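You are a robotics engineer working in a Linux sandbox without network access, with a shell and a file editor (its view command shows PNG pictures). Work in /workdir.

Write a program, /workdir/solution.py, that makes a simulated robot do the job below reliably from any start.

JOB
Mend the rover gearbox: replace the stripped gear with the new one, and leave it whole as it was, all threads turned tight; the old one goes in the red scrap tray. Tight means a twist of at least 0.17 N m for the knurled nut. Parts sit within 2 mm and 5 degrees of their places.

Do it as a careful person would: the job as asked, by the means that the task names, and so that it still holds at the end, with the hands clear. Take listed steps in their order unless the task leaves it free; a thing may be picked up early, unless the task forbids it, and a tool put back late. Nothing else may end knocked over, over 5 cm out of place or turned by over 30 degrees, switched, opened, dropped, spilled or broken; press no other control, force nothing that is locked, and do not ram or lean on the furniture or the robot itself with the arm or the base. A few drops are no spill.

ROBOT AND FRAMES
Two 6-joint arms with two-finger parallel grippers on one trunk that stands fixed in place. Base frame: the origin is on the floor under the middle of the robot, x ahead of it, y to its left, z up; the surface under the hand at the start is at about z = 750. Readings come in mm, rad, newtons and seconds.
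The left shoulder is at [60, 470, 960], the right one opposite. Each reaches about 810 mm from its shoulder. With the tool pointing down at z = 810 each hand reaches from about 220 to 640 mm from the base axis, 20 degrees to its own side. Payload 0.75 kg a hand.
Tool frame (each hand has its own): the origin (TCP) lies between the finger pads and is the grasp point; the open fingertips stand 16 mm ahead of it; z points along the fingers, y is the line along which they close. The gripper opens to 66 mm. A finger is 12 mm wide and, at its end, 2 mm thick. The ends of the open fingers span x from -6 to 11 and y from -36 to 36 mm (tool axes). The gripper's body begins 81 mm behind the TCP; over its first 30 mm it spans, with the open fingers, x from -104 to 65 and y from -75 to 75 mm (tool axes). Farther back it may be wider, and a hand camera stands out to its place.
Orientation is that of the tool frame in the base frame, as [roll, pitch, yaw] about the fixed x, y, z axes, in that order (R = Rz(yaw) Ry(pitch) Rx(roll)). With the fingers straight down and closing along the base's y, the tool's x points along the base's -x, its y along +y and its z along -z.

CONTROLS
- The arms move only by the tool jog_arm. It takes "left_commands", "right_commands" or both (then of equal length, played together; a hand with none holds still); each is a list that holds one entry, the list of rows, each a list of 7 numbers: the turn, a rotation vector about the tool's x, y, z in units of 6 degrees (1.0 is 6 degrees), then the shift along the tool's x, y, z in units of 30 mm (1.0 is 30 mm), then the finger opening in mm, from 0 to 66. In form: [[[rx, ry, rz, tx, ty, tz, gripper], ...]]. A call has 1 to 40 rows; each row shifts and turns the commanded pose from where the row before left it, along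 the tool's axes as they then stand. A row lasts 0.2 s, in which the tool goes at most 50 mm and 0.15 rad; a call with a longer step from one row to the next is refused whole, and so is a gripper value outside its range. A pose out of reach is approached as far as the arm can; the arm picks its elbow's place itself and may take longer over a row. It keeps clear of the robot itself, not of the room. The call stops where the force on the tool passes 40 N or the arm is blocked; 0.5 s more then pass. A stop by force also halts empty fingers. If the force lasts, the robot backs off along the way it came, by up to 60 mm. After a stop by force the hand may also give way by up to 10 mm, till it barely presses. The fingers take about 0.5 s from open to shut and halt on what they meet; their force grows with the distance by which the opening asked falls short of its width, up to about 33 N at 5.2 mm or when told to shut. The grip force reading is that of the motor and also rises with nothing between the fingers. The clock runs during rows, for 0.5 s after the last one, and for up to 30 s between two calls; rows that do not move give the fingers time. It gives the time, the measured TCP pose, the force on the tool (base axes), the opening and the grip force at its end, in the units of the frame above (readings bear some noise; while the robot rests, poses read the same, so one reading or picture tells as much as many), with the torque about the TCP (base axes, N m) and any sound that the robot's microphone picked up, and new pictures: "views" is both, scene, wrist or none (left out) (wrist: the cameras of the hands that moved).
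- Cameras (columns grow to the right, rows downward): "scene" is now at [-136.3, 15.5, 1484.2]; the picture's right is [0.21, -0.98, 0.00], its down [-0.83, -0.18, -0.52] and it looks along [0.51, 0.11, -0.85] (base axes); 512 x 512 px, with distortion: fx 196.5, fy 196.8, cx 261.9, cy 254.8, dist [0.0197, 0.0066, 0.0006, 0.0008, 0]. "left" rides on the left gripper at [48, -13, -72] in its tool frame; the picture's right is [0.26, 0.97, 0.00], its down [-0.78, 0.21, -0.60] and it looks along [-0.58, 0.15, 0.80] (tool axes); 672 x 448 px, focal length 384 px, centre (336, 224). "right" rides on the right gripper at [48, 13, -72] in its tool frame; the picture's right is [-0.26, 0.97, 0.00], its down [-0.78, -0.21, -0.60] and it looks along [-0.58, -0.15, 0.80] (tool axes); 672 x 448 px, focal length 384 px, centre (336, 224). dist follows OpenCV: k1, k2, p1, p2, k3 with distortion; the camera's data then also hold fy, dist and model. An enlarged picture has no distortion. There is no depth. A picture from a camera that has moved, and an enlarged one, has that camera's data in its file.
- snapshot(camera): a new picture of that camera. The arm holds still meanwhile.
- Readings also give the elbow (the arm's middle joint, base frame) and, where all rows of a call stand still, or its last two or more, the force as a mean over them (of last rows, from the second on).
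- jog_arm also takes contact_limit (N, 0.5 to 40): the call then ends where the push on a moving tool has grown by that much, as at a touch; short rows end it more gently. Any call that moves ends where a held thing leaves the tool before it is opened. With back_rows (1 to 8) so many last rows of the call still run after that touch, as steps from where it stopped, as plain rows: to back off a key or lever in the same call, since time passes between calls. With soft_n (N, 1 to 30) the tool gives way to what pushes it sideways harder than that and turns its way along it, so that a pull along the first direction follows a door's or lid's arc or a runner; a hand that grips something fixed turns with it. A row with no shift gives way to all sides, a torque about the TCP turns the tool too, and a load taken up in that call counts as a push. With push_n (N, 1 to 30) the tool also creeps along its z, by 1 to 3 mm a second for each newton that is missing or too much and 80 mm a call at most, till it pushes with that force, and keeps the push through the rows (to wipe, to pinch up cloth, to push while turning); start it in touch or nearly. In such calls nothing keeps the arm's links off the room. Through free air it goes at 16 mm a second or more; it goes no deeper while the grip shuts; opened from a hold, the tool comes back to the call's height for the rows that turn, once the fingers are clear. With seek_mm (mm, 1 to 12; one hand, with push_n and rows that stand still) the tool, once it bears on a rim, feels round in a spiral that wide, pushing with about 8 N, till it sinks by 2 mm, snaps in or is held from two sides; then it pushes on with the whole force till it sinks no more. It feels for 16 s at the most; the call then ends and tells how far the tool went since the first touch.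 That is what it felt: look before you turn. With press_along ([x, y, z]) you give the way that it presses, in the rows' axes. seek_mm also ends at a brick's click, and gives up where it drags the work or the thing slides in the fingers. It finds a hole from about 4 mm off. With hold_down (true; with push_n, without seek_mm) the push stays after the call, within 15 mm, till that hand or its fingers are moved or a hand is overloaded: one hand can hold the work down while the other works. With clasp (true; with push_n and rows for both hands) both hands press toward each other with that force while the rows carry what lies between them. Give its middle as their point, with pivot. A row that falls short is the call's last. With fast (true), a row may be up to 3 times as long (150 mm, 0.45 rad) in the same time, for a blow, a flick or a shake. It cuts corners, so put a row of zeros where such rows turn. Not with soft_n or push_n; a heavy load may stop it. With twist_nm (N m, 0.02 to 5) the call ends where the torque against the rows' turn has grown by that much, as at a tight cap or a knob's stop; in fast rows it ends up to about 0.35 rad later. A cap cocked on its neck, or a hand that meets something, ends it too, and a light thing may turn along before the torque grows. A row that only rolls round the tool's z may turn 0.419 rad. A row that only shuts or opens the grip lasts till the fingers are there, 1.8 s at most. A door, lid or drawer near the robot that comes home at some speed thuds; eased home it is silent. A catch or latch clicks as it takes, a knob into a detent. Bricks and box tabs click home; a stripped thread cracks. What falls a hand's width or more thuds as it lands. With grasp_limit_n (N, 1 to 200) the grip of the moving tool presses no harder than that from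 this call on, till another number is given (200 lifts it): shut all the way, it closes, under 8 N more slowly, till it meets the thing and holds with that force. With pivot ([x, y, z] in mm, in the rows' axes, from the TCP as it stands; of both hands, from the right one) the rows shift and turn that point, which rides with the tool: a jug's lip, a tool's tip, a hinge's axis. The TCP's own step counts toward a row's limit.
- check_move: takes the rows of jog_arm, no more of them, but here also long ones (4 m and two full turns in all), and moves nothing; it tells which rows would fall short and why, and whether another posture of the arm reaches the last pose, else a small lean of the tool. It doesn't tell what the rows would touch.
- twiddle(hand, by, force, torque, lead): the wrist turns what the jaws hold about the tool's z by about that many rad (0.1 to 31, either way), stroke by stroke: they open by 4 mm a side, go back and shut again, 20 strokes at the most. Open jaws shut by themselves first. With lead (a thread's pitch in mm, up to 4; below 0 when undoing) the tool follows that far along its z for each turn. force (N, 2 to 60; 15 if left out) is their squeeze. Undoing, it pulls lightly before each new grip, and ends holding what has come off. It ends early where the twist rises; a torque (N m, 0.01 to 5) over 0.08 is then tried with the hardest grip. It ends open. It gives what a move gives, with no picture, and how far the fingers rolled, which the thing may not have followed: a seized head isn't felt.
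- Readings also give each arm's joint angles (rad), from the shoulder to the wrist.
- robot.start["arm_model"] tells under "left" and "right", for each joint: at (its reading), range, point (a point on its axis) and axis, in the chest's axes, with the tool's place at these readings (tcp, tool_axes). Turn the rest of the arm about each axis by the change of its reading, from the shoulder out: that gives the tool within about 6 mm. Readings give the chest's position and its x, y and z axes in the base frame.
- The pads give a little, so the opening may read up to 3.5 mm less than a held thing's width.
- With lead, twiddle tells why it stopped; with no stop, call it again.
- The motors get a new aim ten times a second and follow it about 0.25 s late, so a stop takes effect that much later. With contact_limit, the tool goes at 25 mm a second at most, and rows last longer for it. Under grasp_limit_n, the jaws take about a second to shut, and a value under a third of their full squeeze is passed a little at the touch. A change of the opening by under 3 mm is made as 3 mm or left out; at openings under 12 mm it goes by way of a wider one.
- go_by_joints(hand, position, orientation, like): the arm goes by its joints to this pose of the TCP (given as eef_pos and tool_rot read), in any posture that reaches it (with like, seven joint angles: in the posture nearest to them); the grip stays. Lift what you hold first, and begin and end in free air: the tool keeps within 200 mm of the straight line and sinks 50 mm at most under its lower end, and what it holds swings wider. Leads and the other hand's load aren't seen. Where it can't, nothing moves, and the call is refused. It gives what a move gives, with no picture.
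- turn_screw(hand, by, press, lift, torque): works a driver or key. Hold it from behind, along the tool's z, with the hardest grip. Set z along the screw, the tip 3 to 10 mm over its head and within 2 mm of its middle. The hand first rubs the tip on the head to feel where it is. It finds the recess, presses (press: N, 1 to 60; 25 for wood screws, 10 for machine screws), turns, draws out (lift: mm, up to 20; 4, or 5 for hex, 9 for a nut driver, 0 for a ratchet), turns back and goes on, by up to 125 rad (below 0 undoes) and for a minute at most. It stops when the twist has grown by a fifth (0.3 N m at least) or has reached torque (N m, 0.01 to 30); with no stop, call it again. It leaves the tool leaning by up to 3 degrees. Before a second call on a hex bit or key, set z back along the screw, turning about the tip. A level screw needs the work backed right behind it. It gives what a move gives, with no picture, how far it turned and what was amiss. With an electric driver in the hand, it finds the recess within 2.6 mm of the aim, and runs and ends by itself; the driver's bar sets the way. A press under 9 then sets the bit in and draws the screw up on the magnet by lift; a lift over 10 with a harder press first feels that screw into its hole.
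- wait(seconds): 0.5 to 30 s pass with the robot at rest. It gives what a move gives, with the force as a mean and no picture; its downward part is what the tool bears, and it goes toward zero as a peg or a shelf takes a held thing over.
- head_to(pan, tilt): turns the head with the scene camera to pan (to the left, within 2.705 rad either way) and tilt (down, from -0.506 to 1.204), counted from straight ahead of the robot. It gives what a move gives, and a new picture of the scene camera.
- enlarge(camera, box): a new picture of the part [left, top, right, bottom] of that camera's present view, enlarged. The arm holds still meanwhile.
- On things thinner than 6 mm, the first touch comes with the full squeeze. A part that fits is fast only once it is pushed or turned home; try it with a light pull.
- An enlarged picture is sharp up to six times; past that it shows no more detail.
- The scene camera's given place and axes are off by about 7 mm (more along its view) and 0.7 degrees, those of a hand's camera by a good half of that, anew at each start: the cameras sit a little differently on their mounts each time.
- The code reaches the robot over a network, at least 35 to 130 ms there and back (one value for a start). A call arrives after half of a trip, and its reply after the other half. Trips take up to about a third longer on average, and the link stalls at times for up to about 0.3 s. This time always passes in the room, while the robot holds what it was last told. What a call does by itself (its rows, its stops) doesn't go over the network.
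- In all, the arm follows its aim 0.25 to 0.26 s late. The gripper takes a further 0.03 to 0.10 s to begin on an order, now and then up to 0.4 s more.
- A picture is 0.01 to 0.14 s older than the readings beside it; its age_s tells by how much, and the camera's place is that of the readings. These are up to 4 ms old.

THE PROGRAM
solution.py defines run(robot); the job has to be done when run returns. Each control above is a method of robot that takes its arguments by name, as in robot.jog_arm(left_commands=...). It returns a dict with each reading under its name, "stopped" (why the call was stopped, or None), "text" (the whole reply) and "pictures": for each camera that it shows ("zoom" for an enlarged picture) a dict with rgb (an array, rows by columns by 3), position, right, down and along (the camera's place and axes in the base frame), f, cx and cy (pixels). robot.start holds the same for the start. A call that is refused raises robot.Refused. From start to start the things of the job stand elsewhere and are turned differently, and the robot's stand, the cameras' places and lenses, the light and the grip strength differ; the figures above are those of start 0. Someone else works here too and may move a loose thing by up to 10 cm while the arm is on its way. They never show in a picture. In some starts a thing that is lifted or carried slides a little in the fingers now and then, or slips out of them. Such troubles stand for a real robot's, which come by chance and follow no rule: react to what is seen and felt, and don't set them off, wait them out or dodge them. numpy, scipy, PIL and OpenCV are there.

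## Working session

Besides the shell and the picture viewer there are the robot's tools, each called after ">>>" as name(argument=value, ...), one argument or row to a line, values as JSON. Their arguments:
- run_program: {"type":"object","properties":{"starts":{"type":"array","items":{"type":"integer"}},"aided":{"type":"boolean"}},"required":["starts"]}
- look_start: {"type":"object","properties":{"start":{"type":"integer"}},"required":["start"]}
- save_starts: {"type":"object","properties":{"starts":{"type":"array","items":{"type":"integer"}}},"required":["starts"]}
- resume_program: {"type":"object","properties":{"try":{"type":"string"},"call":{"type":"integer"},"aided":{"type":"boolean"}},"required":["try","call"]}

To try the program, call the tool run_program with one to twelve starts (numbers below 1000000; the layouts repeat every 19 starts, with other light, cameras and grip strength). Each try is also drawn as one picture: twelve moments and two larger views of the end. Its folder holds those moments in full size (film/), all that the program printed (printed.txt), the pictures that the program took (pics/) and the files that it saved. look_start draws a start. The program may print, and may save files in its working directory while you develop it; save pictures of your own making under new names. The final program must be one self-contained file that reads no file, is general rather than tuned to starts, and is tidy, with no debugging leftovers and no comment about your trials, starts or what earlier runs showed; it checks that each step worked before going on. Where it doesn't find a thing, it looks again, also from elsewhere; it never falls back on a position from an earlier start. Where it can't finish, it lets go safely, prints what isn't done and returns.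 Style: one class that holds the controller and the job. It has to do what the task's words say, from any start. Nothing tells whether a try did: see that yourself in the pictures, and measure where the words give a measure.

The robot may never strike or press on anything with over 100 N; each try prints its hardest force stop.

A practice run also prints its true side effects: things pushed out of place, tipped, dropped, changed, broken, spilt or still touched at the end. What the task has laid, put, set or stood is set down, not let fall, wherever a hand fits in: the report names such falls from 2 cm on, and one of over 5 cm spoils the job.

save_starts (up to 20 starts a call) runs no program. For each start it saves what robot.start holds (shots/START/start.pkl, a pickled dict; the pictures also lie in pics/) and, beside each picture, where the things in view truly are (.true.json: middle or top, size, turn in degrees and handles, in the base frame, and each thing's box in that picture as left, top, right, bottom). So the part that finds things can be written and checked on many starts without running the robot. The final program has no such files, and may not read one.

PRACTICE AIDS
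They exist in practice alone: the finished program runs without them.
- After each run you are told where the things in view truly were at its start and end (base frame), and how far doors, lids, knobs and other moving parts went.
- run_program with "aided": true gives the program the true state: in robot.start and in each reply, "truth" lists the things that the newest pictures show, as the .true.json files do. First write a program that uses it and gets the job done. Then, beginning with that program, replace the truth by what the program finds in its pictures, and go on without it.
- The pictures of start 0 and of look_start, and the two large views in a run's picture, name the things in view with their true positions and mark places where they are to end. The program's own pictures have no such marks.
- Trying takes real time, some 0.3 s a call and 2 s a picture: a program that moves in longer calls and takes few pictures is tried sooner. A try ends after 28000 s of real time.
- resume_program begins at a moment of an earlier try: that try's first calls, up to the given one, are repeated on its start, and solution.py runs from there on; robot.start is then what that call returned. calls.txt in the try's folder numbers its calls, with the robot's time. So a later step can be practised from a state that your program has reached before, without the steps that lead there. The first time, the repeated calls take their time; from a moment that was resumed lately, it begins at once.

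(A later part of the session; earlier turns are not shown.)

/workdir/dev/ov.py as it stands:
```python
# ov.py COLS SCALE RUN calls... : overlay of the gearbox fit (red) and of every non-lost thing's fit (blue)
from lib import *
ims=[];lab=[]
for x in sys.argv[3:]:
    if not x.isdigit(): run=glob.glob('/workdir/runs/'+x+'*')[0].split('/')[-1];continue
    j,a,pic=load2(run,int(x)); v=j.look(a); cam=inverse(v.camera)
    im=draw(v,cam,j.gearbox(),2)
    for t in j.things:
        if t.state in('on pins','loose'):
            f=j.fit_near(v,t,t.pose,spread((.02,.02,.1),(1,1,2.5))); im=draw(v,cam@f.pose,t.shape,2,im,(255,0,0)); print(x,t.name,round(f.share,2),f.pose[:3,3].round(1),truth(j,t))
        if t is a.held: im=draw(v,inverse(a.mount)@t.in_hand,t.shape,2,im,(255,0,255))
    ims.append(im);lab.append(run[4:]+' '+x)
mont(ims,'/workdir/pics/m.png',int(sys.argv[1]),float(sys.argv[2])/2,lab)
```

View /workdir/pics/m.png

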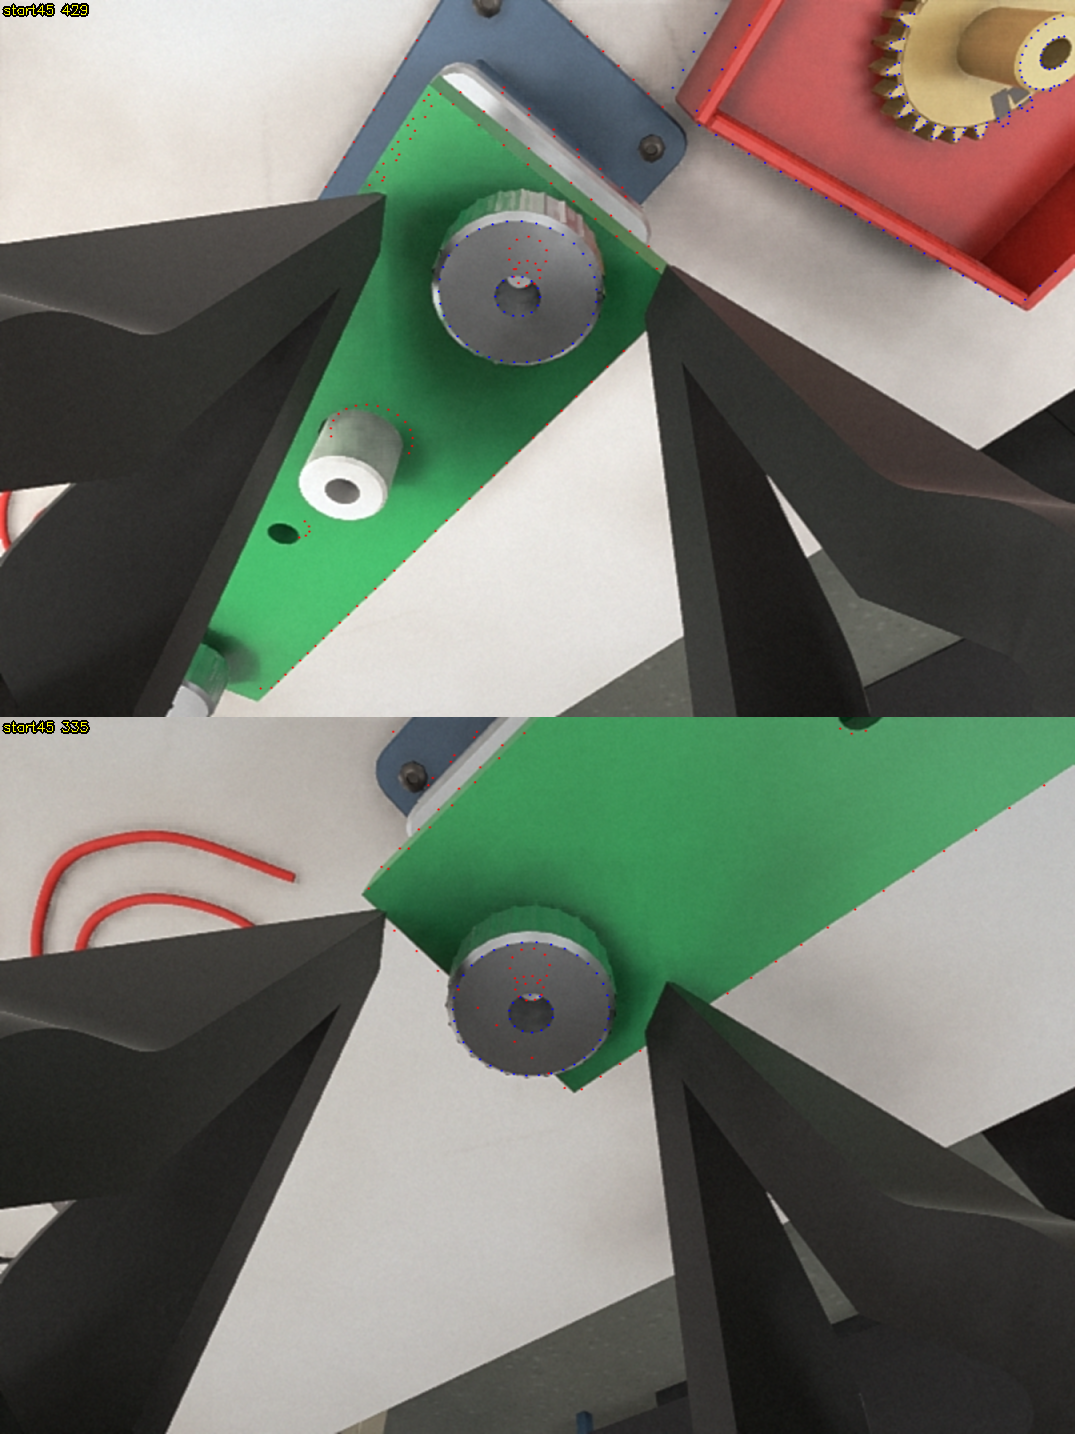

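```bash
cd /workdir && dev/lg.py 017_start38 260 300 3 | cut -c1-140
```

```text
260 sight l -- 15 0.99 [-0.01,0.02,0.03] [-0.1,0,-0.1] maha 0
260 fit cover OK 77 0.7 [-118.6,168.2,0.8] yaw -0.2 tilt [-0,-0.3] T[-118,167,0],-90,0
261 jog5 l [-120.7,165.1,20] m[-2.1,0.4,1.7] tilt [0.3,-0.8] roll 0.8 gap 66.1 F [0.7,-0.3,1.6] 0.03
262 jog5 l [-117.2,165.7,17] m[1.4,1,-1.3] tilt [-0.4,0] roll 0.8 gap 65.7 F [-0.9,1.2,3.9] 0.03
263 jog5 l [-117.6,164.1,17.3] m[1,-0.6,-1] tilt [-0.1,0] roll 0.78 gap 66.1 F [0.8,-0.7,2.3] -0.05
264 jog5 l [-119.5,165.7,19.7] m[-0.9,1,1.4] tilt [0,-0] roll 0.78 gap 66.1 F [0.2,-0.3,0.9] -0.01
265 jog5 l [-119.3,165.6,17.8] m[-0.7,0.9,-0.5] tilt [0,-0.1] roll 0.78 gap 66.1 F [1.3,-1,2] 0.01
266 jog2 l [-119.2,165.6,17.8] m[-0.6,1,-0.5] tilt [-0.2,-0.3] roll 0.79 gap 50.9 F [-1,0,9.5] 0.08
267 jog4 l [-118.5,164.8,37.5] m[-7.1,5.9,-10.4] tilt [-0.2,-0.5] roll 0.79 gap 50.9 F [0,0.4,-3] -0.05
268 hold cover OK 67 0.65 [2.96,0,9.88] tilt [-0.5,0] T[-118,167,20],-90,0
268 sight l -- 14 0.99 [-0.02,-0.02,0] [0.2,-0.1,0.1] maha 0
269 jog11 l [-5.4,1,152.7] m[-5.4,3.9,-1.9] tilt [-1.3,0.3] roll 0.69 gap 50.9 F [-3.1,4.4,-0.4] 0.02
270 hold cover OK 67 0.65 [2.87,0.01,9.9] tilt [-0.6,0.1] T[-6,4,135],-90,2
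270 sight l -- 0 0 [0,0,0] [0,0,0] maha 0
271 jog6 l [-3.6,-5.3,134.4] m[-3.6,-2.6,-0.3] tilt [-0.3,-0.4] roll 0.68 gap 50.9 F [0.9,-0.6,0.4] -0.02
272 jog6 l [-0.7,-1.7,134.4] m[-0.7,1,-0.2] tilt [-0.2,-0.4] roll 0.69 gap 50.9 F [-0.1,-0.6,-0.1] 0.01
273 hold cover OK 69 0.67 [2.93,0.02,9.96] tilt [-0.5,0.1] T[-1,1,117],-90,0
273 sight l -- 0 0 [0,0,0] [0,0,0] maha 0
274 jog6 l [-1.2,-2.1,133.2] m[-1.1,0.8,-0.5] tilt [-0.3,-0.3] roll 0.69 gap 50.9 F [0.1,-0.2,0.5] -0.02
275 jog6 l [-0,-3.3,133.4] m[0,-0.4,-0.3] tilt [-0.4,-0.2] roll 0.69 gap 50.9 F [0.5,-0.6,0.9] 0
276 jog2 l [0.3,-3.6,130.6] m[0.3,-0.7,1.2] tilt [-0.3,-0.3] roll 0.69 gap 50.9 F [0.5,-0.6,0.3] 0.01
277 jog1 l [0.2,-3.5,129] m[0.2,-0.7,2.4] tilt [-0.3,-0.3] roll 0.69 gap 50.9 F [0.3,0.4,6.4] 0.05
278 jog1 l [1.1,-3.7,129] m[1.2,-0.9,4] tilt [-0.2,-0.4] roll 0.69 gap 50.9 F [0.8,-0.6,8.8] 0.05
## -> lower 22.278423767381938
## 278 feel_for_hole [left]
279 STOP row 3 (left hand): it sank and bears again,or is held from two sides
279 jog3 l [-1.9,-0.9,122.8] m[0,0,0] tilt [0.6,-0.7] roll 0.68 gap 50.9 F [-0.1,-1.3,0.9] 0
280 jog3 l [-1.5,-1.2,122.7] m[0.4,-0.3,3.9] tilt [0.2,-0.6] roll 0.67 gap 50.9 F [-0.2,0,4.1] 0.06
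## -> lower 15.980579878315567
281 jog8 l [-1.6,-1.1,122.9] m[0.3,-0.2,2.3] tilt [0.1,-0.6] roll 0.68 gap 50.9 F [-1.1,0.4,1.5] -0.1
282 jog1 l [-1.6,-1.1,122.9] m[0.3,-0.2,4] tilt [0.1,-0.6] roll 0.68 gap 50.9 F [-0.3,0,3.4] -0.08
## -> lower 16.26337332956747
283 jog8 l [-1.2,-1.3,123.4] m[0.7,-0.4,2.5] tilt [-0.1,-0.5] roll 0.68 gap 50.9 F [-1.6,0.4,1.4] -0.06
284 jog1 l [-1.7,-1.5,122.4] m[0.2,-0.6,3] tilt [-0.1,-0.5] roll 0.67 gap 50.9 F [-2.6,2.8,2.7] -0.06
285 jog1 l [-1.7,-1.5,122.4] m[0.2,-0.6,4] tilt [-0.1,-0.5] roll 0.67 gap 50.9 F [-1.2,0.6,3.7] -0.04
## -> lower 15.710487795079771
286 jog8 l [-1.3,-0.8,122.4] m[0.6,0.1,2] tilt [-0.3,-0.6] roll 0.68 gap 50.9 F [-1.9,0,1.5] -0.06
287 jog1 l [-1.9,-1.7,122.4] m[-0,-0.8,4] tilt [-0.3,-0.6] roll 0.68 gap 50.9 F [0.5,-0.6,5.2] -0.08
## -> lower 15.716572525407187
288 jog8 l [-0.1,-1.6,122.4] m[1.8,-0.6,2] tilt [0,-0.8] roll 0.68 gap 50.9 F [1.2,-0.3,0.9] -0.09
289 jog1 l [-0.1,-1.6,122.4] m[1.8,-0.6,4] tilt [0,-0.8] roll 0.68 gap 50.9 F [-0.5,-1.1,3] -0.08
## -> lower 15.7066284409931
## -> slide_home False
290 jog4 l [-1,-1.1,137.4] m[-4.4,4,-18.7] tilt [-0.6,-0.3] roll 0.67 gap 50.9 F [-0.9,-0.3,-2.1] -0.04
291 jog1 l [-1.9,-0.4,144.8] m[-1.9,2.4,-9.9] tilt [-1.2,0.3] roll 0.67 gap 50.9 F [-1.7,2.7,-1.3] 0.05
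292 hold cover OK 66 0.64 [2.91,0.03,9.86] tilt [-1.2,0.2] T[-2,3,128],-89,2
292 sight l -- 0 0 [0,0,0] [0,0,0] maha 0
293 jog6 l [0.1,-3.1,137] m[0.2,-0.4,2.4] tilt [-0,-1.2] roll 0.68 gap 50.9 F [0.5,-1.6,0] 0.06
294 jog6 l [0.7,-3.7,136] m[0.7,-1,1.4] tilt [-0.2,-1] roll 0.68 gap 50.9 F [0,0.8,1.9] 0.02
295 hold cover OK 69 0.67 [2.8,0.03,9.82] tilt [-1.2,0.2] T[0,-1,118],-89,0
295 sight l -- 0 0 [0,0,0] [0,0,0] maha 0
296 jog6 l [1.9,-4,133.4] m[2,-1.4,-0.2] tilt [0.1,-1.4] roll 0.68 gap 50.9 F [0.6,-0.9,0.2] 0.04
297 jog6 l [-0.2,-0.5,132] m[-0.1,2.1,-1.6] tilt [0.2,-1.2] roll 0.69 gap 50.9 F [-0.6,-0.3,0.6] -0.02
298 jog6 l [-2.7,-3.1,132.4] m[-2.6,-0.5,-1.1] tilt [-0.1,-0.8] roll 0.69 gap 50.9 F [-0.6,0,0.4] 0
299 jog6 l [0.7,-3.8,135.8] m[0.8,-1.2,2.3] tilt [0.4,-1.2] roll 0.7 gap 50.9 F [-0.1,-1.1,0] 0
300 jog6 l [1.6,-1,132.4] m[1.6,1.6,-1.1] tilt [0.1,-1.1] roll 0.7 gap 50.9 F [0.1,-1.1,0.9] 0
```

```bash
cd /workdir/dev && sed -i "s/if t.state in('on pins','loose'):/if t.state in('on pins','loose') or (t.state=='seated' and t.shape is GEAR and j.cover.state!='seated'):/; s/; print(x,t.name/; f.support>10 and print(x,t.name/" ov.py && python3 ov.py 2 1.0 017_start44 166 168 017_start45 220 224
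```

```text
166 old gear 0.41 [  0.2 -19.4  77.6] [array([  2. , -20. ,  76.5])]
166 new gear 0.32 [64.7 71.1  1. ] [array([66. , 71. , -0.5])]
166 scrap tray 0.58 [ -29.4 -175.2   -0.1] [array([ -28., -175.,    0.])]
168 old gear 0.37 [  0.5 -19.8  76.4] [array([  2. , -20. ,  76.5])]
168 new gear 0.49 [64.7 71.7  0.6] [array([66. , 71. , -0.5])]
168 scrap tray 0.71 [ -28.5 -175.1    0.6] [array([ -28., -175.,    0.])]
220 old gear 0.41 [ -75.3 -163.8    5.9] [array([ -75. , -164. ,    3.5])]
220 new gear 0.4 [  0.4 -18.9  79.9] [array([  0. , -20. ,  76.5])]
220 scrap tray 0.52 [ -75.3 -165.6    0.2] [array([ -75., -165.,    0.])]
224 old gear 0.47 [ -74.4 -164.2    5.8] [array([ -75. , -164. ,    3.5])]
224 new gear 0.43 [  0.4 -19.6  77.8] [array([  0. , -20. ,  76.5])]
224 scrap tray 0.44 [ -72.8 -165.1   -0. ] [array([ -75., -165.,    0.])]
```

View /workdir/pics/m.png

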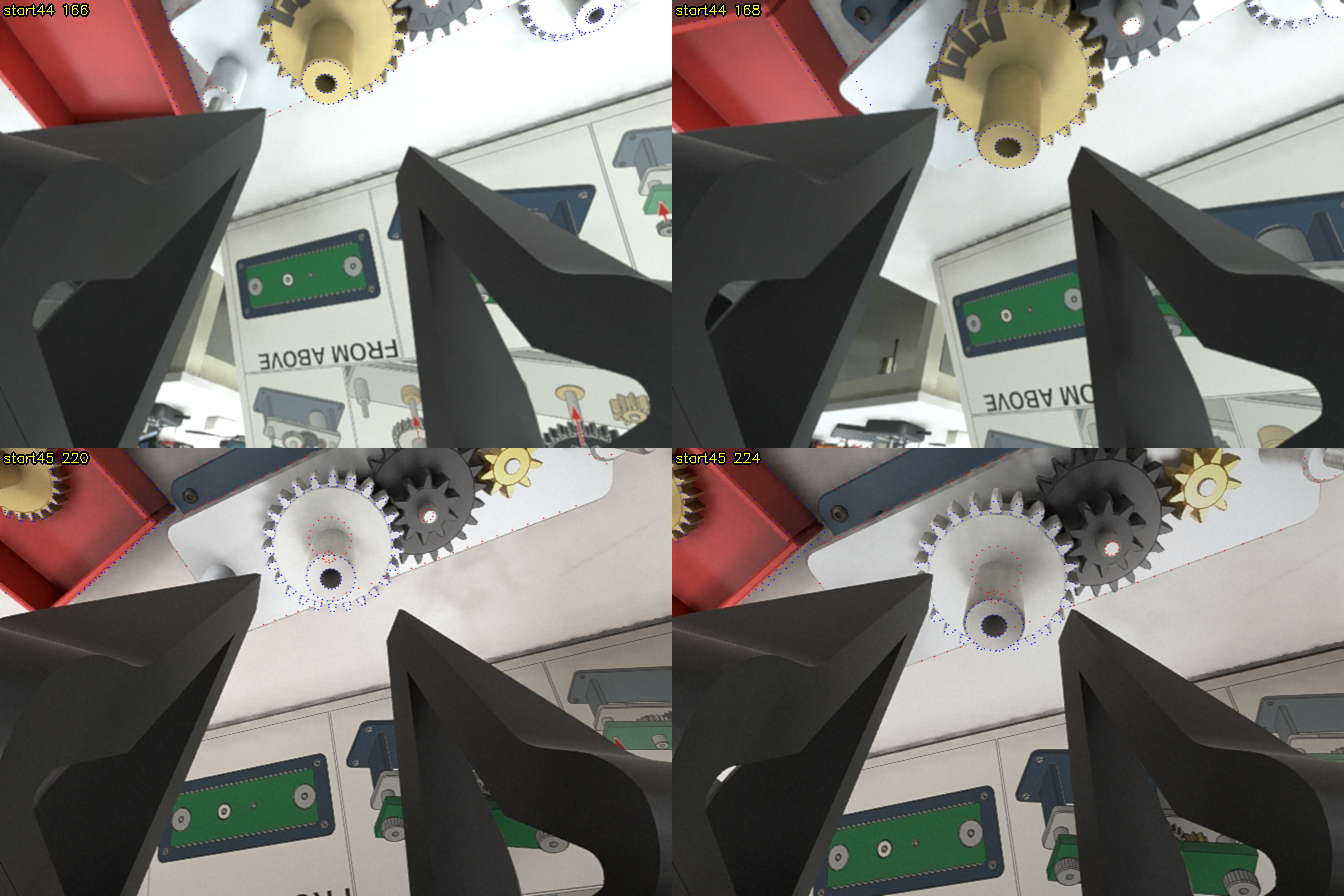

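```bash
cd /workdir; wc -l src/*.py dev/*.py; cat mk.sh; cat src/a_geom.py
```

```text
   153 src/a_geom.py
   149 src/b_shapes.py
   181 src/c_vision.py
   339 src/d_control.py
   469 src/e_job.py
  1291 dev/_all.py
    31 dev/base0.py
    11 dev/c1.py
    14 dev/c10.py
    29 dev/c11.py
    17 dev/c12.py
    15 dev/c2.py
    17 dev/c3.py
    15 dev/c4.py
    22 dev/c5.py
    26 dev/c6.py
     9 dev/c7.py
    44 dev/c8.py
    30 dev/c9.py
     9 dev/d1.py
    17 dev/e1.py
    66 dev/e2.py
    78 dev/e3.py
    92 dev/e4.py
    34 dev/e5.py
     4 dev/e6.py
     4 dev/ed.py
     7 dev/eq.py
    48 dev/exp1.py
    19 dev/fake.py
    78 dev/hook.py
    11 dev/kin.py
    30 dev/lg.py
    23 dev/lib.py
     7 dev/lm.py
    13 dev/ov.py
    23 dev/t1.py
    23 dev/t10.py
     8 dev/t11.py
    18 dev/t12.py
    12 dev/t2.py
    28 dev/t3.py
    46 dev/t4.py
    28 dev/t5.py
    31 dev/t6.py
    70 dev/t7.py
     6 dev/t8.py
    12 dev/t9.py
    11 dev/tr.py
   127 dev/vis0.py
    58 dev/vis1.py
     8 dev/vm.py
  3911 total
#!/bin/bash
cd /workdir; if [ -n "$1" ]; then cat src/[a-z]_*.py dev/hook.py $1 > solution.py; else cat src/[a-z]_*.py > solution.py; fi; python3 -c "import ast;ast.parse(open('solution.py').read())"
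"""Mend the rover gearbox: swap the stripped gear for the new one and close the box again.

Lengths are in mm. Places are given in the gearbox's own frame: the origin lies on the table under
the middle of the cover, y runs along the cover from the output gear to the motor, and z is up.
"""
from types import SimpleNamespace

import cv2
import numpy as np
from scipy.linalg import block_diag
from scipy.spatial import ConvexHull
from scipy.spatial.transform import Rotation

# ---------------------------------------------------------------------------------- rigid motions

UP = np.array([0.0, 0.0, 1.0])


def frame(rotation=np.eye(3), place=(0, 0, 0)):
    pose = np.eye(4)
    pose[:3, :3], pose[:3, 3] = rotation, place
    return pose


def rotation_by(vector):
    return cv2.Rodrigues(np.array(vector, float))[0]


def rotation_vector(pose):
    return Rotation.from_matrix(pose[:3, :3]).as_rotvec()


def motion(twist):
    """The pose for a rotation vector followed by a shift, six numbers in all."""
    return frame(rotation_by(twist[:3]), twist[3:])


def twist_of(pose):
    return np.r_[rotation_vector(pose), pose[:3, 3]]


def inverse(pose):
    return frame(pose[:3, :3].T, -pose[:3, :3].T @ pose[:3, 3])


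def apply(pose, points):
    return np.asarray(points, float) @ pose[:3, :3].T + pose[:3, 3]


def shifted(pose, shift):
    return frame(pose[:3, :3], pose[:3, 3] + shift)


def upright(x, y, z=0.0, yaw=0.0):
    return frame(rotation_by(UP * yaw), (x, y, z))


def turned_about(point, angle):
    """The motion that turns about the line along z through a point."""
    return frame(place=point) @ upright(0, 0, 0, angle) @ frame(place=np.negative(point))


def pointing_down(place, yaw, lean=(0, 0, 0)):
    """A tool pose with the fingers down; at yaw 0 they close along y and the camera looks along x."""
    return frame(rotation_by(lean) @ rotation_by(UP * yaw) @ np.diag([-1.0, 1.0, -1.0]), place)


def yaw_of(pose):
    return np.arctan2(-pose[0, 1], pose[1, 1])


def tilt_of(pose):
    return np.arccos(min(1.0, abs(pose[2, 2])))


def wrapped(angle, period=2 * np.pi):
    return (angle + period / 2) % period - period / 2


def spatial(pose):
    """The matrix that takes a small twist from a frame's own axes to those of its parent."""
    turn, matrix = pose[:3, :3], np.zeros((6, 6))
    matrix[:3, :3] = matrix[3:, 3:] = turn
    matrix[3:, :3] = np.cross(pose[:3, 3], turn.T).T
    return matrix


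def moved_doubt(pose, doubt):
    return spatial(pose) @ doubt @ spatial(pose).T


def spread(turn, shift):
    """A covariance of a pose from the deviations of its turns and shifts (one or three of each)."""
    return np.diag(np.r_[np.ones(3) * turn, np.ones(3) * shift] ** 2)


def from_axes(axes, place):
    """The pose with these x, y and z axes, which may be rounded."""
    return frame(Rotation.from_matrix(np.array(axes, float).T).as_matrix(), place)


# ------------------------------------------------------------------------------------- kinematics

JOINTS = [0, 1, 3, 4, 5, 6]
WRIST_TO_TCP = 199.6
REACH = 605.0
STRAIGHT_ELBOW = 0.45
ROW_UNITS = np.repeat([np.radians(6), 30.0], 3)


def chain_of(model, chest):
    axes = np.array(model["axis"])[JOINTS]
    points = apply(chest, np.array(model["point"])[JOINTS])
    return SimpleNamespace(
        axes=axes / np.linalg.norm(axes, axis=1, keepdims=True) @ chest[:3, :3].T, points=points,
        at=np.array(model["at"])[JOINTS], limits=np.array(model["range"])[JOINTS], shoulder=points[1],
        tool=chest @ from_axes(model["tool_axes"], model["tcp"]))


def forward(chain, joints):
    """The tool's pose in the base frame, and each joint's twist about the base's origin."""
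    pose, twists = np.eye(4), np.zeros((6, 6))
    for k, (axis, point) in enumerate(zip(chain.axes, chain.points)):
        twists[:3, k], twists[3:, k] = pose[:3, :3] @ axis, pose[:3, :3] @ point + pose[:3, 3]
        turn = rotation_by(axis * (joints[k] - chain.at[k]))
        pose = pose @ frame(turn, point - turn @ point)
    twists[3:] = np.cross(twists[3:].T, twists[:3].T).T
    return pose @ chain.tool, twists


def backward(chain, goal):
    """The elbow-up joint angles for a tool pose in the base frame, or None if it is out of reach."""
    ray = goal[:3, 3] - WRIST_TO_TCP * goal[:3, 2] - chain.shoulder
    if np.linalg.norm(ray) > REACH:
        return None
    azimuth = np.arctan2(ray[1], ray[0])
    joints = np.array([azimuth * chain.axes[0, 2], 0.3, 1.3, 0.0, 1.5, 0.0])
    joints[5] = wrapped(yaw_of(goal) - azimuth) * np.sign(chain.axes[5] @ -chain.tool[:3, 2])
    for _ in range(60):
        pose, twists = forward(chain, joints)
        step = np.linalg.solve(twists, twist_of(goal @ inverse(pose)))
        joints = joints + step / max(1.0, np.abs(step).max() / 0.15)
        if np.abs(step).max() < 1e-5:
            return joints
    return None


def likeness(postures, others):
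    """How alike the arm's unmodelled joint errors are between postures, as their covariance."""
    apart = 2 * np.sin((np.atleast_2d(postures)[:, None] - others[None]) / 2) / [0.5, 0.4, 0.6, 0.5, 0.6, 3.0]
    return 0.004 ** 2 * np.exp(-0.5 * (apart ** 2).sum(2))
```

```bash
cd /workdir; cat src/b_shapes.py; cat src/c_vision.py
```

```text
# ----------------------------------------------------------------------------------------- shapes
# An edge point is a row of nine numbers: its place, its tangent, and the change of colour expected
# from the left of the tangent (the inside of an outline that runs anticlockwise) to its right.
# A solid is convex, and is given by the rows (normal, offset) of its faces.

ANY, DARK, LIGHT = (0, 0, 0), (0.58, 0.58, 0.58), (-0.58, -0.58, -0.58)
GREEN, RED = (0.5, -0.8, 0.3), (-0.5, 0.6, 0.6)


def line(start, end, count, cue=ANY):
    start, way = np.array(start, float), np.subtract(end, start)
    along = (np.arange(count)[:, None] + 0.5) / count
    return np.c_[start + way * along, np.tile(np.r_[way / np.linalg.norm(way), cue], (count, 1))]


def circle(y, z, radius, count, cue=ANY, x=0.0):
    angle = (np.arange(count) + 0.5) * 2 * np.pi / count
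    cos, sin = np.cos(angle), np.sin(angle)
    return np.c_[x + radius * cos, y + radius * sin, z + 0 * cos, -sin, cos, np.tile(np.r_[0, cue], (count, 1))]


def rectangle(half_x, half_y, z, pitch, cue=ANY, corner=0.0):
    x, y = half_x - corner, half_y - corner
    sides = [((half_x, -y), (half_x, y)), ((x, half_y), (-x, half_y)),
             ((-half_x, y), (-half_x, -y)), ((-x, -half_y), (x, -half_y))]
    return np.vstack([line((*a, z), (*b, z), int(np.hypot(*np.subtract(a, b)) / pitch), cue) for a, b in sides])


def teeth(count, root, tip, z):
    flanks = np.vstack([line((root, -1.7, z), (tip, -0.3, z), 2), line((tip, 0.3, z), (root, 1.7, z), 2)])
    return np.vstack([moved_edges(upright(0, 0, 0, 2 * np.pi * k / count), flanks) for k in range(count)])


def hull(points):
    return np.unique(ConvexHull(points).equations.round(6), axis=0)


def corners(low, high):
    return np.array([(x, y, z) for x in (low[0], high[0]) for y in (low[1], high[1]) for z in (low[2], high[2])], float)


def block(half_x, half_y, bottom, top):
    return hull(corners((-half_x, -half_y, bottom), (half_x, half_y, top)))


def post(y, radius, bottom, top):
    return hull(np.vstack([circle(y, z, radius, 16)[:, :3] for z in (bottom, top)]))


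def moved_edges(pose, edges):
    return np.c_[apply(pose, edges[:, :3]), edges[:, 3:6] @ pose[:3, :3].T, edges[:, 6:]]


def moved_solids(pose, solids, grown=0.0):
    return [solid @ inverse(pose) - (0, 0, 0, grown) for solid in solids]


def hidden(points, eye, solids):
    """Which of the points a solid hides from the eye."""
    result = np.zeros(len(points), bool)
    for solid in solids:
        outside = points @ solid[:, :3].T + solid[:, 3] + 0.4
        rate = (eye - points) @ solid[:, :3].T + 1e-9
        crossing = -outside / rate
        enters = np.where(rate < 0, crossing, 0).max(1)
        result |= np.where(rate > 0, crossing, 1).min(1) > np.maximum(enters, 0)
    return result


def distance_to(points, solids):
    """A lower bound on each point's distance from the solids."""
    return np.min([(points @ solid[:, :3].T + solid[:, 3]).max(1) for solid in solids], axis=0)


def shape(edges, solids, **more):
    return SimpleNamespace(edges=np.vstack(edges), solids=solids, **more)


def joined(placed):
    """One shape from pairs of a pose and a shape."""
    return shape([moved_edges(pose, part.edges) for pose, part in placed],
                 [solid for pose, part in placed for solid in moved_solids(pose, part.solids)])


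STUD_Y, AXLE_Y, IDLER_Y = 72.0, -20.0, 15.0
GEAR_Z, COVER_Z, NUT_Z = 77.0, 89.2, 99.2
TOOTH = 2 * np.pi / 24
PAD_Z = 10.0

HOUSING = shape(
    [rectangle(40.05, 100.15, 1.0, 6, DARK, 10), rectangle(28.1, 84.1, 65.2, 6, ANY, 8), rectangle(28.1, 84.1, 59, 6, ANY, 8),
     circle(AXLE_Y, 77, 8.2, 20), circle(AXLE_Y, 97, 1.9, 10), circle(IDLER_Y, 95, 1.9, 10)]
    + [circle(y, z, radius, count) for y in (STUD_Y, -STUD_Y) for z, radius, count in ((89.2, 6.2, 16), (106.5, 2.2, 10))],
    [block(40, 100, 0, 5), block(28, 84, 59, 65.2), block(20, 70, 5, 59), post(IDLER_Y, 21, 66, 77),
     post(STUD_Y, 7, 65, 89), post(-STUD_Y, 7, 65, 89)])
TRAY = shape([rectangle(59.7, 49.7, 29.8, 5), rectangle(59.7, 49.7, 0.3, 5, RED)], [block(59.7, 49.7, 0, 29.8)],
             half=(60, 50), height=30.0, period=np.pi)
TRAY_FLOOR = 4.0
TRAY_WALLS = [hull(corners(low, (60, 50, 30)) * (side, side, 1)) for low in ((55, -50, 0), (-60, 45, 0)) for side in (-1, 1)]

# A part is held across its width, with the pads at the height "grip" and its axis at the tool's x = "pad".
# It looks the same after a turn by "period", and meets its pins when it is "entry" above its seat.
COVER = shape(
    [rectangle(26, 84, 10, 4.5, GREEN), rectangle(26, 84, 0.2, 4.5, GREEN), circle(IDLER_Y, 10, 3.45, 12, DARK),
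     circle(AXLE_Y, 10, 8.4, 24), circle(STUD_Y, 10, 3.3, 10, DARK), circle(-STUD_Y, 10, 3.3, 10, DARK)],
    [block(26, 84, 0, 10)], half=(26, 84), height=10.0, width=52.0, grip=7.5, pad=3.5, period=2 * np.pi, entry=23.0)
NUT = shape([circle(0, 14, 11.55, 36), circle(0, 14, 3.28, 14)], [post(0, 12.5, 0, 13.2)],
            height=14.0, width=25.0, grip=8.5, pad=3.0, period=TOOTH, entry=7.5)
HUB = shape([circle(0, 35, 7.45, 28), circle(0, 35, 3.25, 18, DARK)], [])
GEAR = shape([HUB.edges, circle(0, 10, 21.4, 48), teeth(24, 21.5, 25.2, 10)],
             [post(0, 8, 0, 34.4), post(0, 25, 0, 9.5)], height=35.0, width=16.0, grip=27.0, pad=2.5, period=TOOTH, entry=20.0)


def finger_edges(gap):
    """The outline of both fingers as the hand's camera sees it, in the tool frame."""
    edges = []
    for side in (-1, 1):
        far, tip, pad, back, near = (np.array([x, side * (gap / 2 + y), z]) for x, y, z in (
            (-18.13, 4.7, -30), (-1.33, 0, 15.7), (8.34, 0, 16), (8.34, 2.06, 16), (14.67, 15.4, -15)))
        for start, end, count in ((far, tip, 22), (tip, pad, 12), (back, near, 22)):
            edges.append(line(*(start, end)[::-side], count, DARK)[1:-1])
    return np.vstack(edges)


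def finger_corners(gap):
    """The corners of each finger and of its carrier, in the tool frame."""
    finger = np.vstack([corners((-1.4, 0, 16), (8.4, 2.1, 16)), corners((-29, 0, -60), (24, 35, -60))])
    carrier = corners((-29, 0, -81), (27, 38, -43))
    return [(piece + (0, gap / 2, 0)) * (1, side, 1) for side in (-1, 1) for piece in (finger, carrier)]


def hand_points(gap):
    """Points that fill the fingers, the camera and the underside of the gripper's body, in the tool frame."""
    pieces = finger_corners(gap) + [corners((25, -40, -81), (68, 40, -58)), corners((-104, -75, -86), (65, 75, -81))]
    grid = np.mgrid[-100:68:9, -72:73:9, -82:16:8].reshape(3, -1).T
    return np.vstack(pieces + [grid[distance_to(grid, [hull(piece) for piece in pieces]) < 0]])


def holding(form, lean, turn=0.0):
    """A part's pose in the frame of a tool that holds it, leaning about the line along which it closes."""
    tool = upright(0, 0, form.grip, turn) @ pointing_down((0, 0, 0), 0, (0, -lean, 0)) @ frame(place=(-form.pad, 0, -PAD_Z))
    return inverse(tool)


def camera_mount(side):
    axes = [(0.256 * side, 0.9667, 0), (-0.7756, 0.2055 * side, -0.5968), (-0.577, 0.1527 * side, 0.8023)]
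    return from_axes(axes, (48.4, -12.7 * side, -72.8))


# ----------------------------------------------------------------------------------------- vision


def view_of(picture, screens=()):
    """A picture made ready for measuring; screens are solids, in the camera's frame, that block the view."""
    rgb = picture["rgb"].astype(np.float32)
    white = np.percentile(rgb[::4, ::4].reshape(-1, 3), 90, axis=0)
    return SimpleNamespace(
        rgb=picture["rgb"], colour=cv2.GaussianBlur(rgb / white, (0, 0), 0.7), screens=list(screens),
        tone=cv2.GaussianBlur(np.sqrt(rgb + 6) * 16, (0, 0), 0.7), f=picture["f"],
        centre=np.array([picture["cx"], picture["cy"]]) - 0.5, size=np.array(rgb.shape[1::-1]),
        camera=from_axes([picture["right"], picture["down"], picture["along"]], picture["position"]))


def project(view, points):
    return points[..., :2] / np.maximum(points[..., 2:], 1) * view.f + view.centre


def sample(image, pixels, border=cv2.BORDER_REPLICATE):
    return cv2.remap(image, pixels.astype(np.float32), None, cv2.INTER_LINEAR, borderMode=border)


def in_sight(view, pose, points, solids=()):
    """Which points of a shape with this pose in the camera's frame can be seen."""
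    seen = apply(pose, points)
    pixels = project(view, seen)
    inside = (seen[:, 2] > 20) & (pixels > 4).all(1) & (pixels < view.size - 5).all(1)
    return inside & ~hidden(points, inverse(pose)[:3, 3], solids) & ~hidden(seen, np.zeros(3), view.screens)


def edge_pixels(view, pose, edges):
    """Where the edge points show, and the outward normals there."""
    pixels = project(view, apply(pose, edges[:, :3]))
    way = project(view, apply(pose, edges[:, :3] + 0.1 * edges[:, 3:6])) - pixels
    return pixels, way[:, ::-1] * (-1, 1) / (np.linalg.norm(way, axis=1, keepdims=True) + 1e-12)


def edge_candidates(view, pixels, normals, cues, reach):
    """The offsets and strengths of the four best steps in colour along each normal."""
    steps = np.arange(-reach - 1, reach + 1.01, 0.5)
    across = pixels[:, None] + steps[:, None] * normals[:, None]
    profile = sum(sample(view.tone, across + k * normals[:, None, ::-1] * (1, -1)) for k in (-1.5, 0, 1.5)) / 3
    slope = (profile[:, 4:] - profile[:, :-4]) / 2
    slope = np.where(cues.any(1)[:, None], np.einsum("ntc,nc->nt", slope, cues), np.linalg.norm(slope, axis=2))
    before, at, after = slope[:, :-2], slope[:, 1:-1], slope[:, 2:]
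    strength = np.where((at > before) & (at >= after) & (at > 2), at, 0)
    offset = steps[3:-3] + 0.25 * (before - after) / np.minimum(before - 2 * at + after, -1e-6)
    best = np.argsort(-strength, 1)[:, :4]
    strength = np.take_along_axis(strength, best, 1)
    return np.take_along_axis(offset, best, 1) * (strength > 0), strength


def fit_edges(view, part, start, expected, doubt):
    """Refine a shape's pose in the camera's frame; doubt is the covariance of the expected pose."""
    pose, stiffness = start, np.linalg.inv(doubt)
    for reach in (8, 5, 3, 2):
        edges = part.edges[in_sight(view, pose, part.edges[:, :3], part.solids)]
        if len(edges) < 8:
            return SimpleNamespace(pose=expected, support=0.0, share=0.0, merit=-np.inf, information=0 * doubt)
        points, rows = edges[:, :3], np.arange(len(edges))
        pixels, normals = edge_pixels(view, pose, edges)
        offsets, strengths = edge_candidates(view, pixels, normals, edges[:, 6:], reach)
        for width in reach * np.array([0.6, 0.45, 0.3, 0.3]):
            seen = apply(pose, points)
            misses = offsets - ((project(view, seen) - pixels) * normals).sum(1)[:, None]
            weights = np.minimum(strengths / 10, 1) / (1 + (misses / width) ** 2) ** 2
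            best = weights.argmax(1)
            misses, weights = misses[rows, best], weights[rows, best]
            pull = np.c_[normals, -(normals * seen[:, :2]).sum(1) / seen[:, 2]] * view.f / seen[:, 2:] @ pose[:3, :3]
            slopes = np.c_[np.cross(points, pull), pull]
            information = slopes.T @ (slopes * weights[:, None])
            strayed = twist_of(inverse(expected) @ pose)
            pose = pose @ motion(np.linalg.solve(information + stiffness, slopes.T @ (weights * misses) - stiffness @ strayed))
    return SimpleNamespace(pose=pose, support=weights.sum(), share=weights.mean(), information=information,
                           merit=weights.sum() - strayed @ stiffness @ strayed / 2)


def scatter(doubt, count):
    return np.random.default_rng(count).multivariate_normal(np.zeros(6), doubt, count, method="eigh")


def best_fit(view, part, expected, doubt, starts=None, tries=8):
    """The best of several fits, begun at the given poses or else at poses round the expected one.
    A gear's teeth are too much alike to begin with, so its hub is fitted first."""
    if starts is None:
        middle, near = expected, doubt
        if part is GEAR:
            hub = best_fit(view, HUB, expected, doubt, tries=tries)
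            middle, near = hub.pose, np.linalg.inv(np.linalg.inv(doubt) + hub.information / 10)
        starts = [middle] + [middle @ motion(twist) for twist in scatter(near, tries)]
    return max((fit_edges(view, part, start, expected, doubt) for start in starts), key=lambda fit: fit.merit)


def search_region(view, image, probes, votes, expected, doubt, keep=5):
    """Poses at which the probes with a positive vote lie on the image's bright parts, and the others off them."""
    twists, lower = scatter(doubt, 3000) * 1.2, np.linalg.inv(doubt)
    for blur, narrowing in ((6, 0.35), (4, 0.2), (2, 0.1), (1, 0.05), (1, 0)):
        turned = probes @ Rotation.from_rotvec(twists[:, :3]).as_matrix().transpose(0, 2, 1) + twists[:, None, 3:]
        values = sample(cv2.GaussianBlur(image, (0, 0), blur), project(view, apply(expected, turned)), cv2.BORDER_CONSTANT)
        scores = values @ votes / np.abs(votes).sum() - 0.001 * ((twists @ lower) * twists).sum(1)
        best = twists[np.argsort(-scores)[:40]]
        twists = np.vstack([best, np.repeat(best, 40, 0) + scatter(doubt, 1600) * narrowing])
    return [expected @ motion(twist) for twist in best[::40 // keep]]


def colouring(view, form):
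    """From -1 to 1, how far each pixel has the green of the cover or the red of the tray."""
    red, green, blue = view.colour.transpose(2, 0, 1)
    own, other, least = (green, red, 0.12) if form is COVER else (red, green, 0.3)
    return np.clip(((own - np.maximum(other, blue)) / (own + 0.1) - least) * 15, -1, 1)


def find_fingers(view, gap, mount, doubt):
    """Fit the fingers' outline, whose place in the picture tells how the camera sits on the hand."""
    edges, expected = finger_edges(gap), inverse(mount)
    pixels, normals = edge_pixels(view, expected, edges)
    rim = np.c_[normals * 1.2, 0 * normals[:, 0]] @ mount[:3, :3].T
    dark = np.clip((0.42 - view.colour.max(2)) * 12, -1, 1)
    probes, votes = np.vstack([edges[:, :3] - rim, edges[:, :3] + rim]), np.repeat([1.0, -1.0], len(edges))
    starts = search_region(view, dark, probes, votes, expected, doubt)
    return best_fit(view, shape([edges], []), expected, doubt, starts)


def search_slab(view, form, expected, doubt, others=()):
    """Likely poses of the cover or the tray, from its colour; other solids may stand on it."""
    (x, y), z = form.half, form.height
    top = np.array([(a, b, z) for a in np.linspace(3 - x, x - 3, int(x / 5)) for b in np.linspace(3 - y, y - 3, int(y / 4.5))])
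    probes = np.vstack([top] + [rectangle(x + margin, y + margin, z, 9)[:, :3] for margin in (4, 14)])
    eye = inverse(expected)[:3, 3]
    coloured = hidden(probes + (probes - eye) * 0.5, eye, form.solids) & ~hidden(probes, eye, others)
    return search_region(view, colouring(view, form) * ~screened(view), probes, np.where(coloured, 1.0, -1.0), expected, doubt)


def screened(view):
    """The pixels that the view's screens cover."""
    columns, rows = np.meshgrid(np.arange(4, view.size[0], 8), np.arange(4, view.size[1], 8))
    rays = np.c_[(np.c_[columns.ravel(), rows.ravel()] - view.centre) / view.f, np.ones(rows.size)] * 500
    covered = hidden(rays, np.zeros(3), view.screens).reshape(rows.shape).astype(np.uint8)
    return cv2.resize(covered, tuple(view.size), interpolation=cv2.INTER_NEAREST) > 0


def plan_view(view, image, height, middle, half, step):
    """The image as it would look from above if all in it lay at this height, and each cell's place."""
    ticks = np.arange(-half, half + step / 2, step)
    places = np.dstack([*np.meshgrid(middle[0] + ticks, middle[1] + ticks, indexing="ij"), np.full((len(ticks),) * 2, height)])
    return sample(image, project(view, apply(inverse(view.camera), places)), cv2.BORDER_CONSTANT), places


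def patches(view, form, level, middle, half):
    """Rough poses of the patches that have the colour and about the size of the cover or the tray, best first."""
    plan, places = plan_view(view, colouring(view, form), level + form.height * 0.7, middle, half, 2.0)
    solid = cv2.morphologyEx((plan > 0).astype(np.uint8), cv2.MORPH_OPEN, np.ones((4, 4)))
    found = []
    for outline in cv2.findContours(solid, cv2.RETR_EXTERNAL, cv2.CHAIN_APPROX_SIMPLE)[0]:
        (x, y), sides, angle = cv2.minAreaRect(places[outline[:, 0, 1], outline[:, 0, 0], :2].astype(np.float32))
        for turn in (0, 1):
            misfit = np.abs(np.log((np.roll(sides, turn) + 1) / 2.1 / form.half)).sum()
            if misfit < 0.9:
                found.append((misfit, upright(x, y, level, np.radians(angle) + turn * np.pi / 2)))
    return [pose for _, pose in sorted(found, key=lambda entry: entry[0])]


def bores(view, form, level, middle, half, count=10):
    """Rough poses of an upright nut or gear: the places that look most like a dark bore in a light face."""
    plan, places = plan_view(view, view.colour.min(2) * ~screened(view), level + form.height, middle, half, 1.0)
    plan = cv2.GaussianBlur(plan, (0, 0), 0.9)
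    ring = np.zeros((13, 13), np.uint8)
    cv2.circle(ring, (6, 6), 6, 1)
    contrast = cv2.erode(plan, ring) - cv2.blur(plan, (3, 3))
    peaks = np.argwhere((contrast == cv2.dilate(contrast, np.ones((9, 9)))) & (contrast > 0.06))
    peaks = peaks[np.argsort(-contrast[tuple(peaks.T)])[:count]]
    return [upright(*places[row, column, :2], level) for row, column in peaks]


def elbow_room(view, middle, half, step):
    """For places on the table, how far it is to the nearest spot that is not bare table."""
    grey = view.colour.mean(2)
    marked = np.abs(cv2.GaussianBlur(grey, (0, 0), 0.6) - cv2.GaussianBlur(grey, (0, 0), 3)) > 0.035
    bare = ~marked & (view.colour.min(2) > 0.6) & (np.ptp(view.colour, axis=2) < 0.12)
    plan, places = plan_view(view, bare.astype(np.float32), 0, middle, half, step)
    return cv2.distanceTransform(np.pad((plan > 0.9).astype(np.uint8), 1), cv2.DIST_L2, 5)[1:-1, 1:-1] * step, places
```

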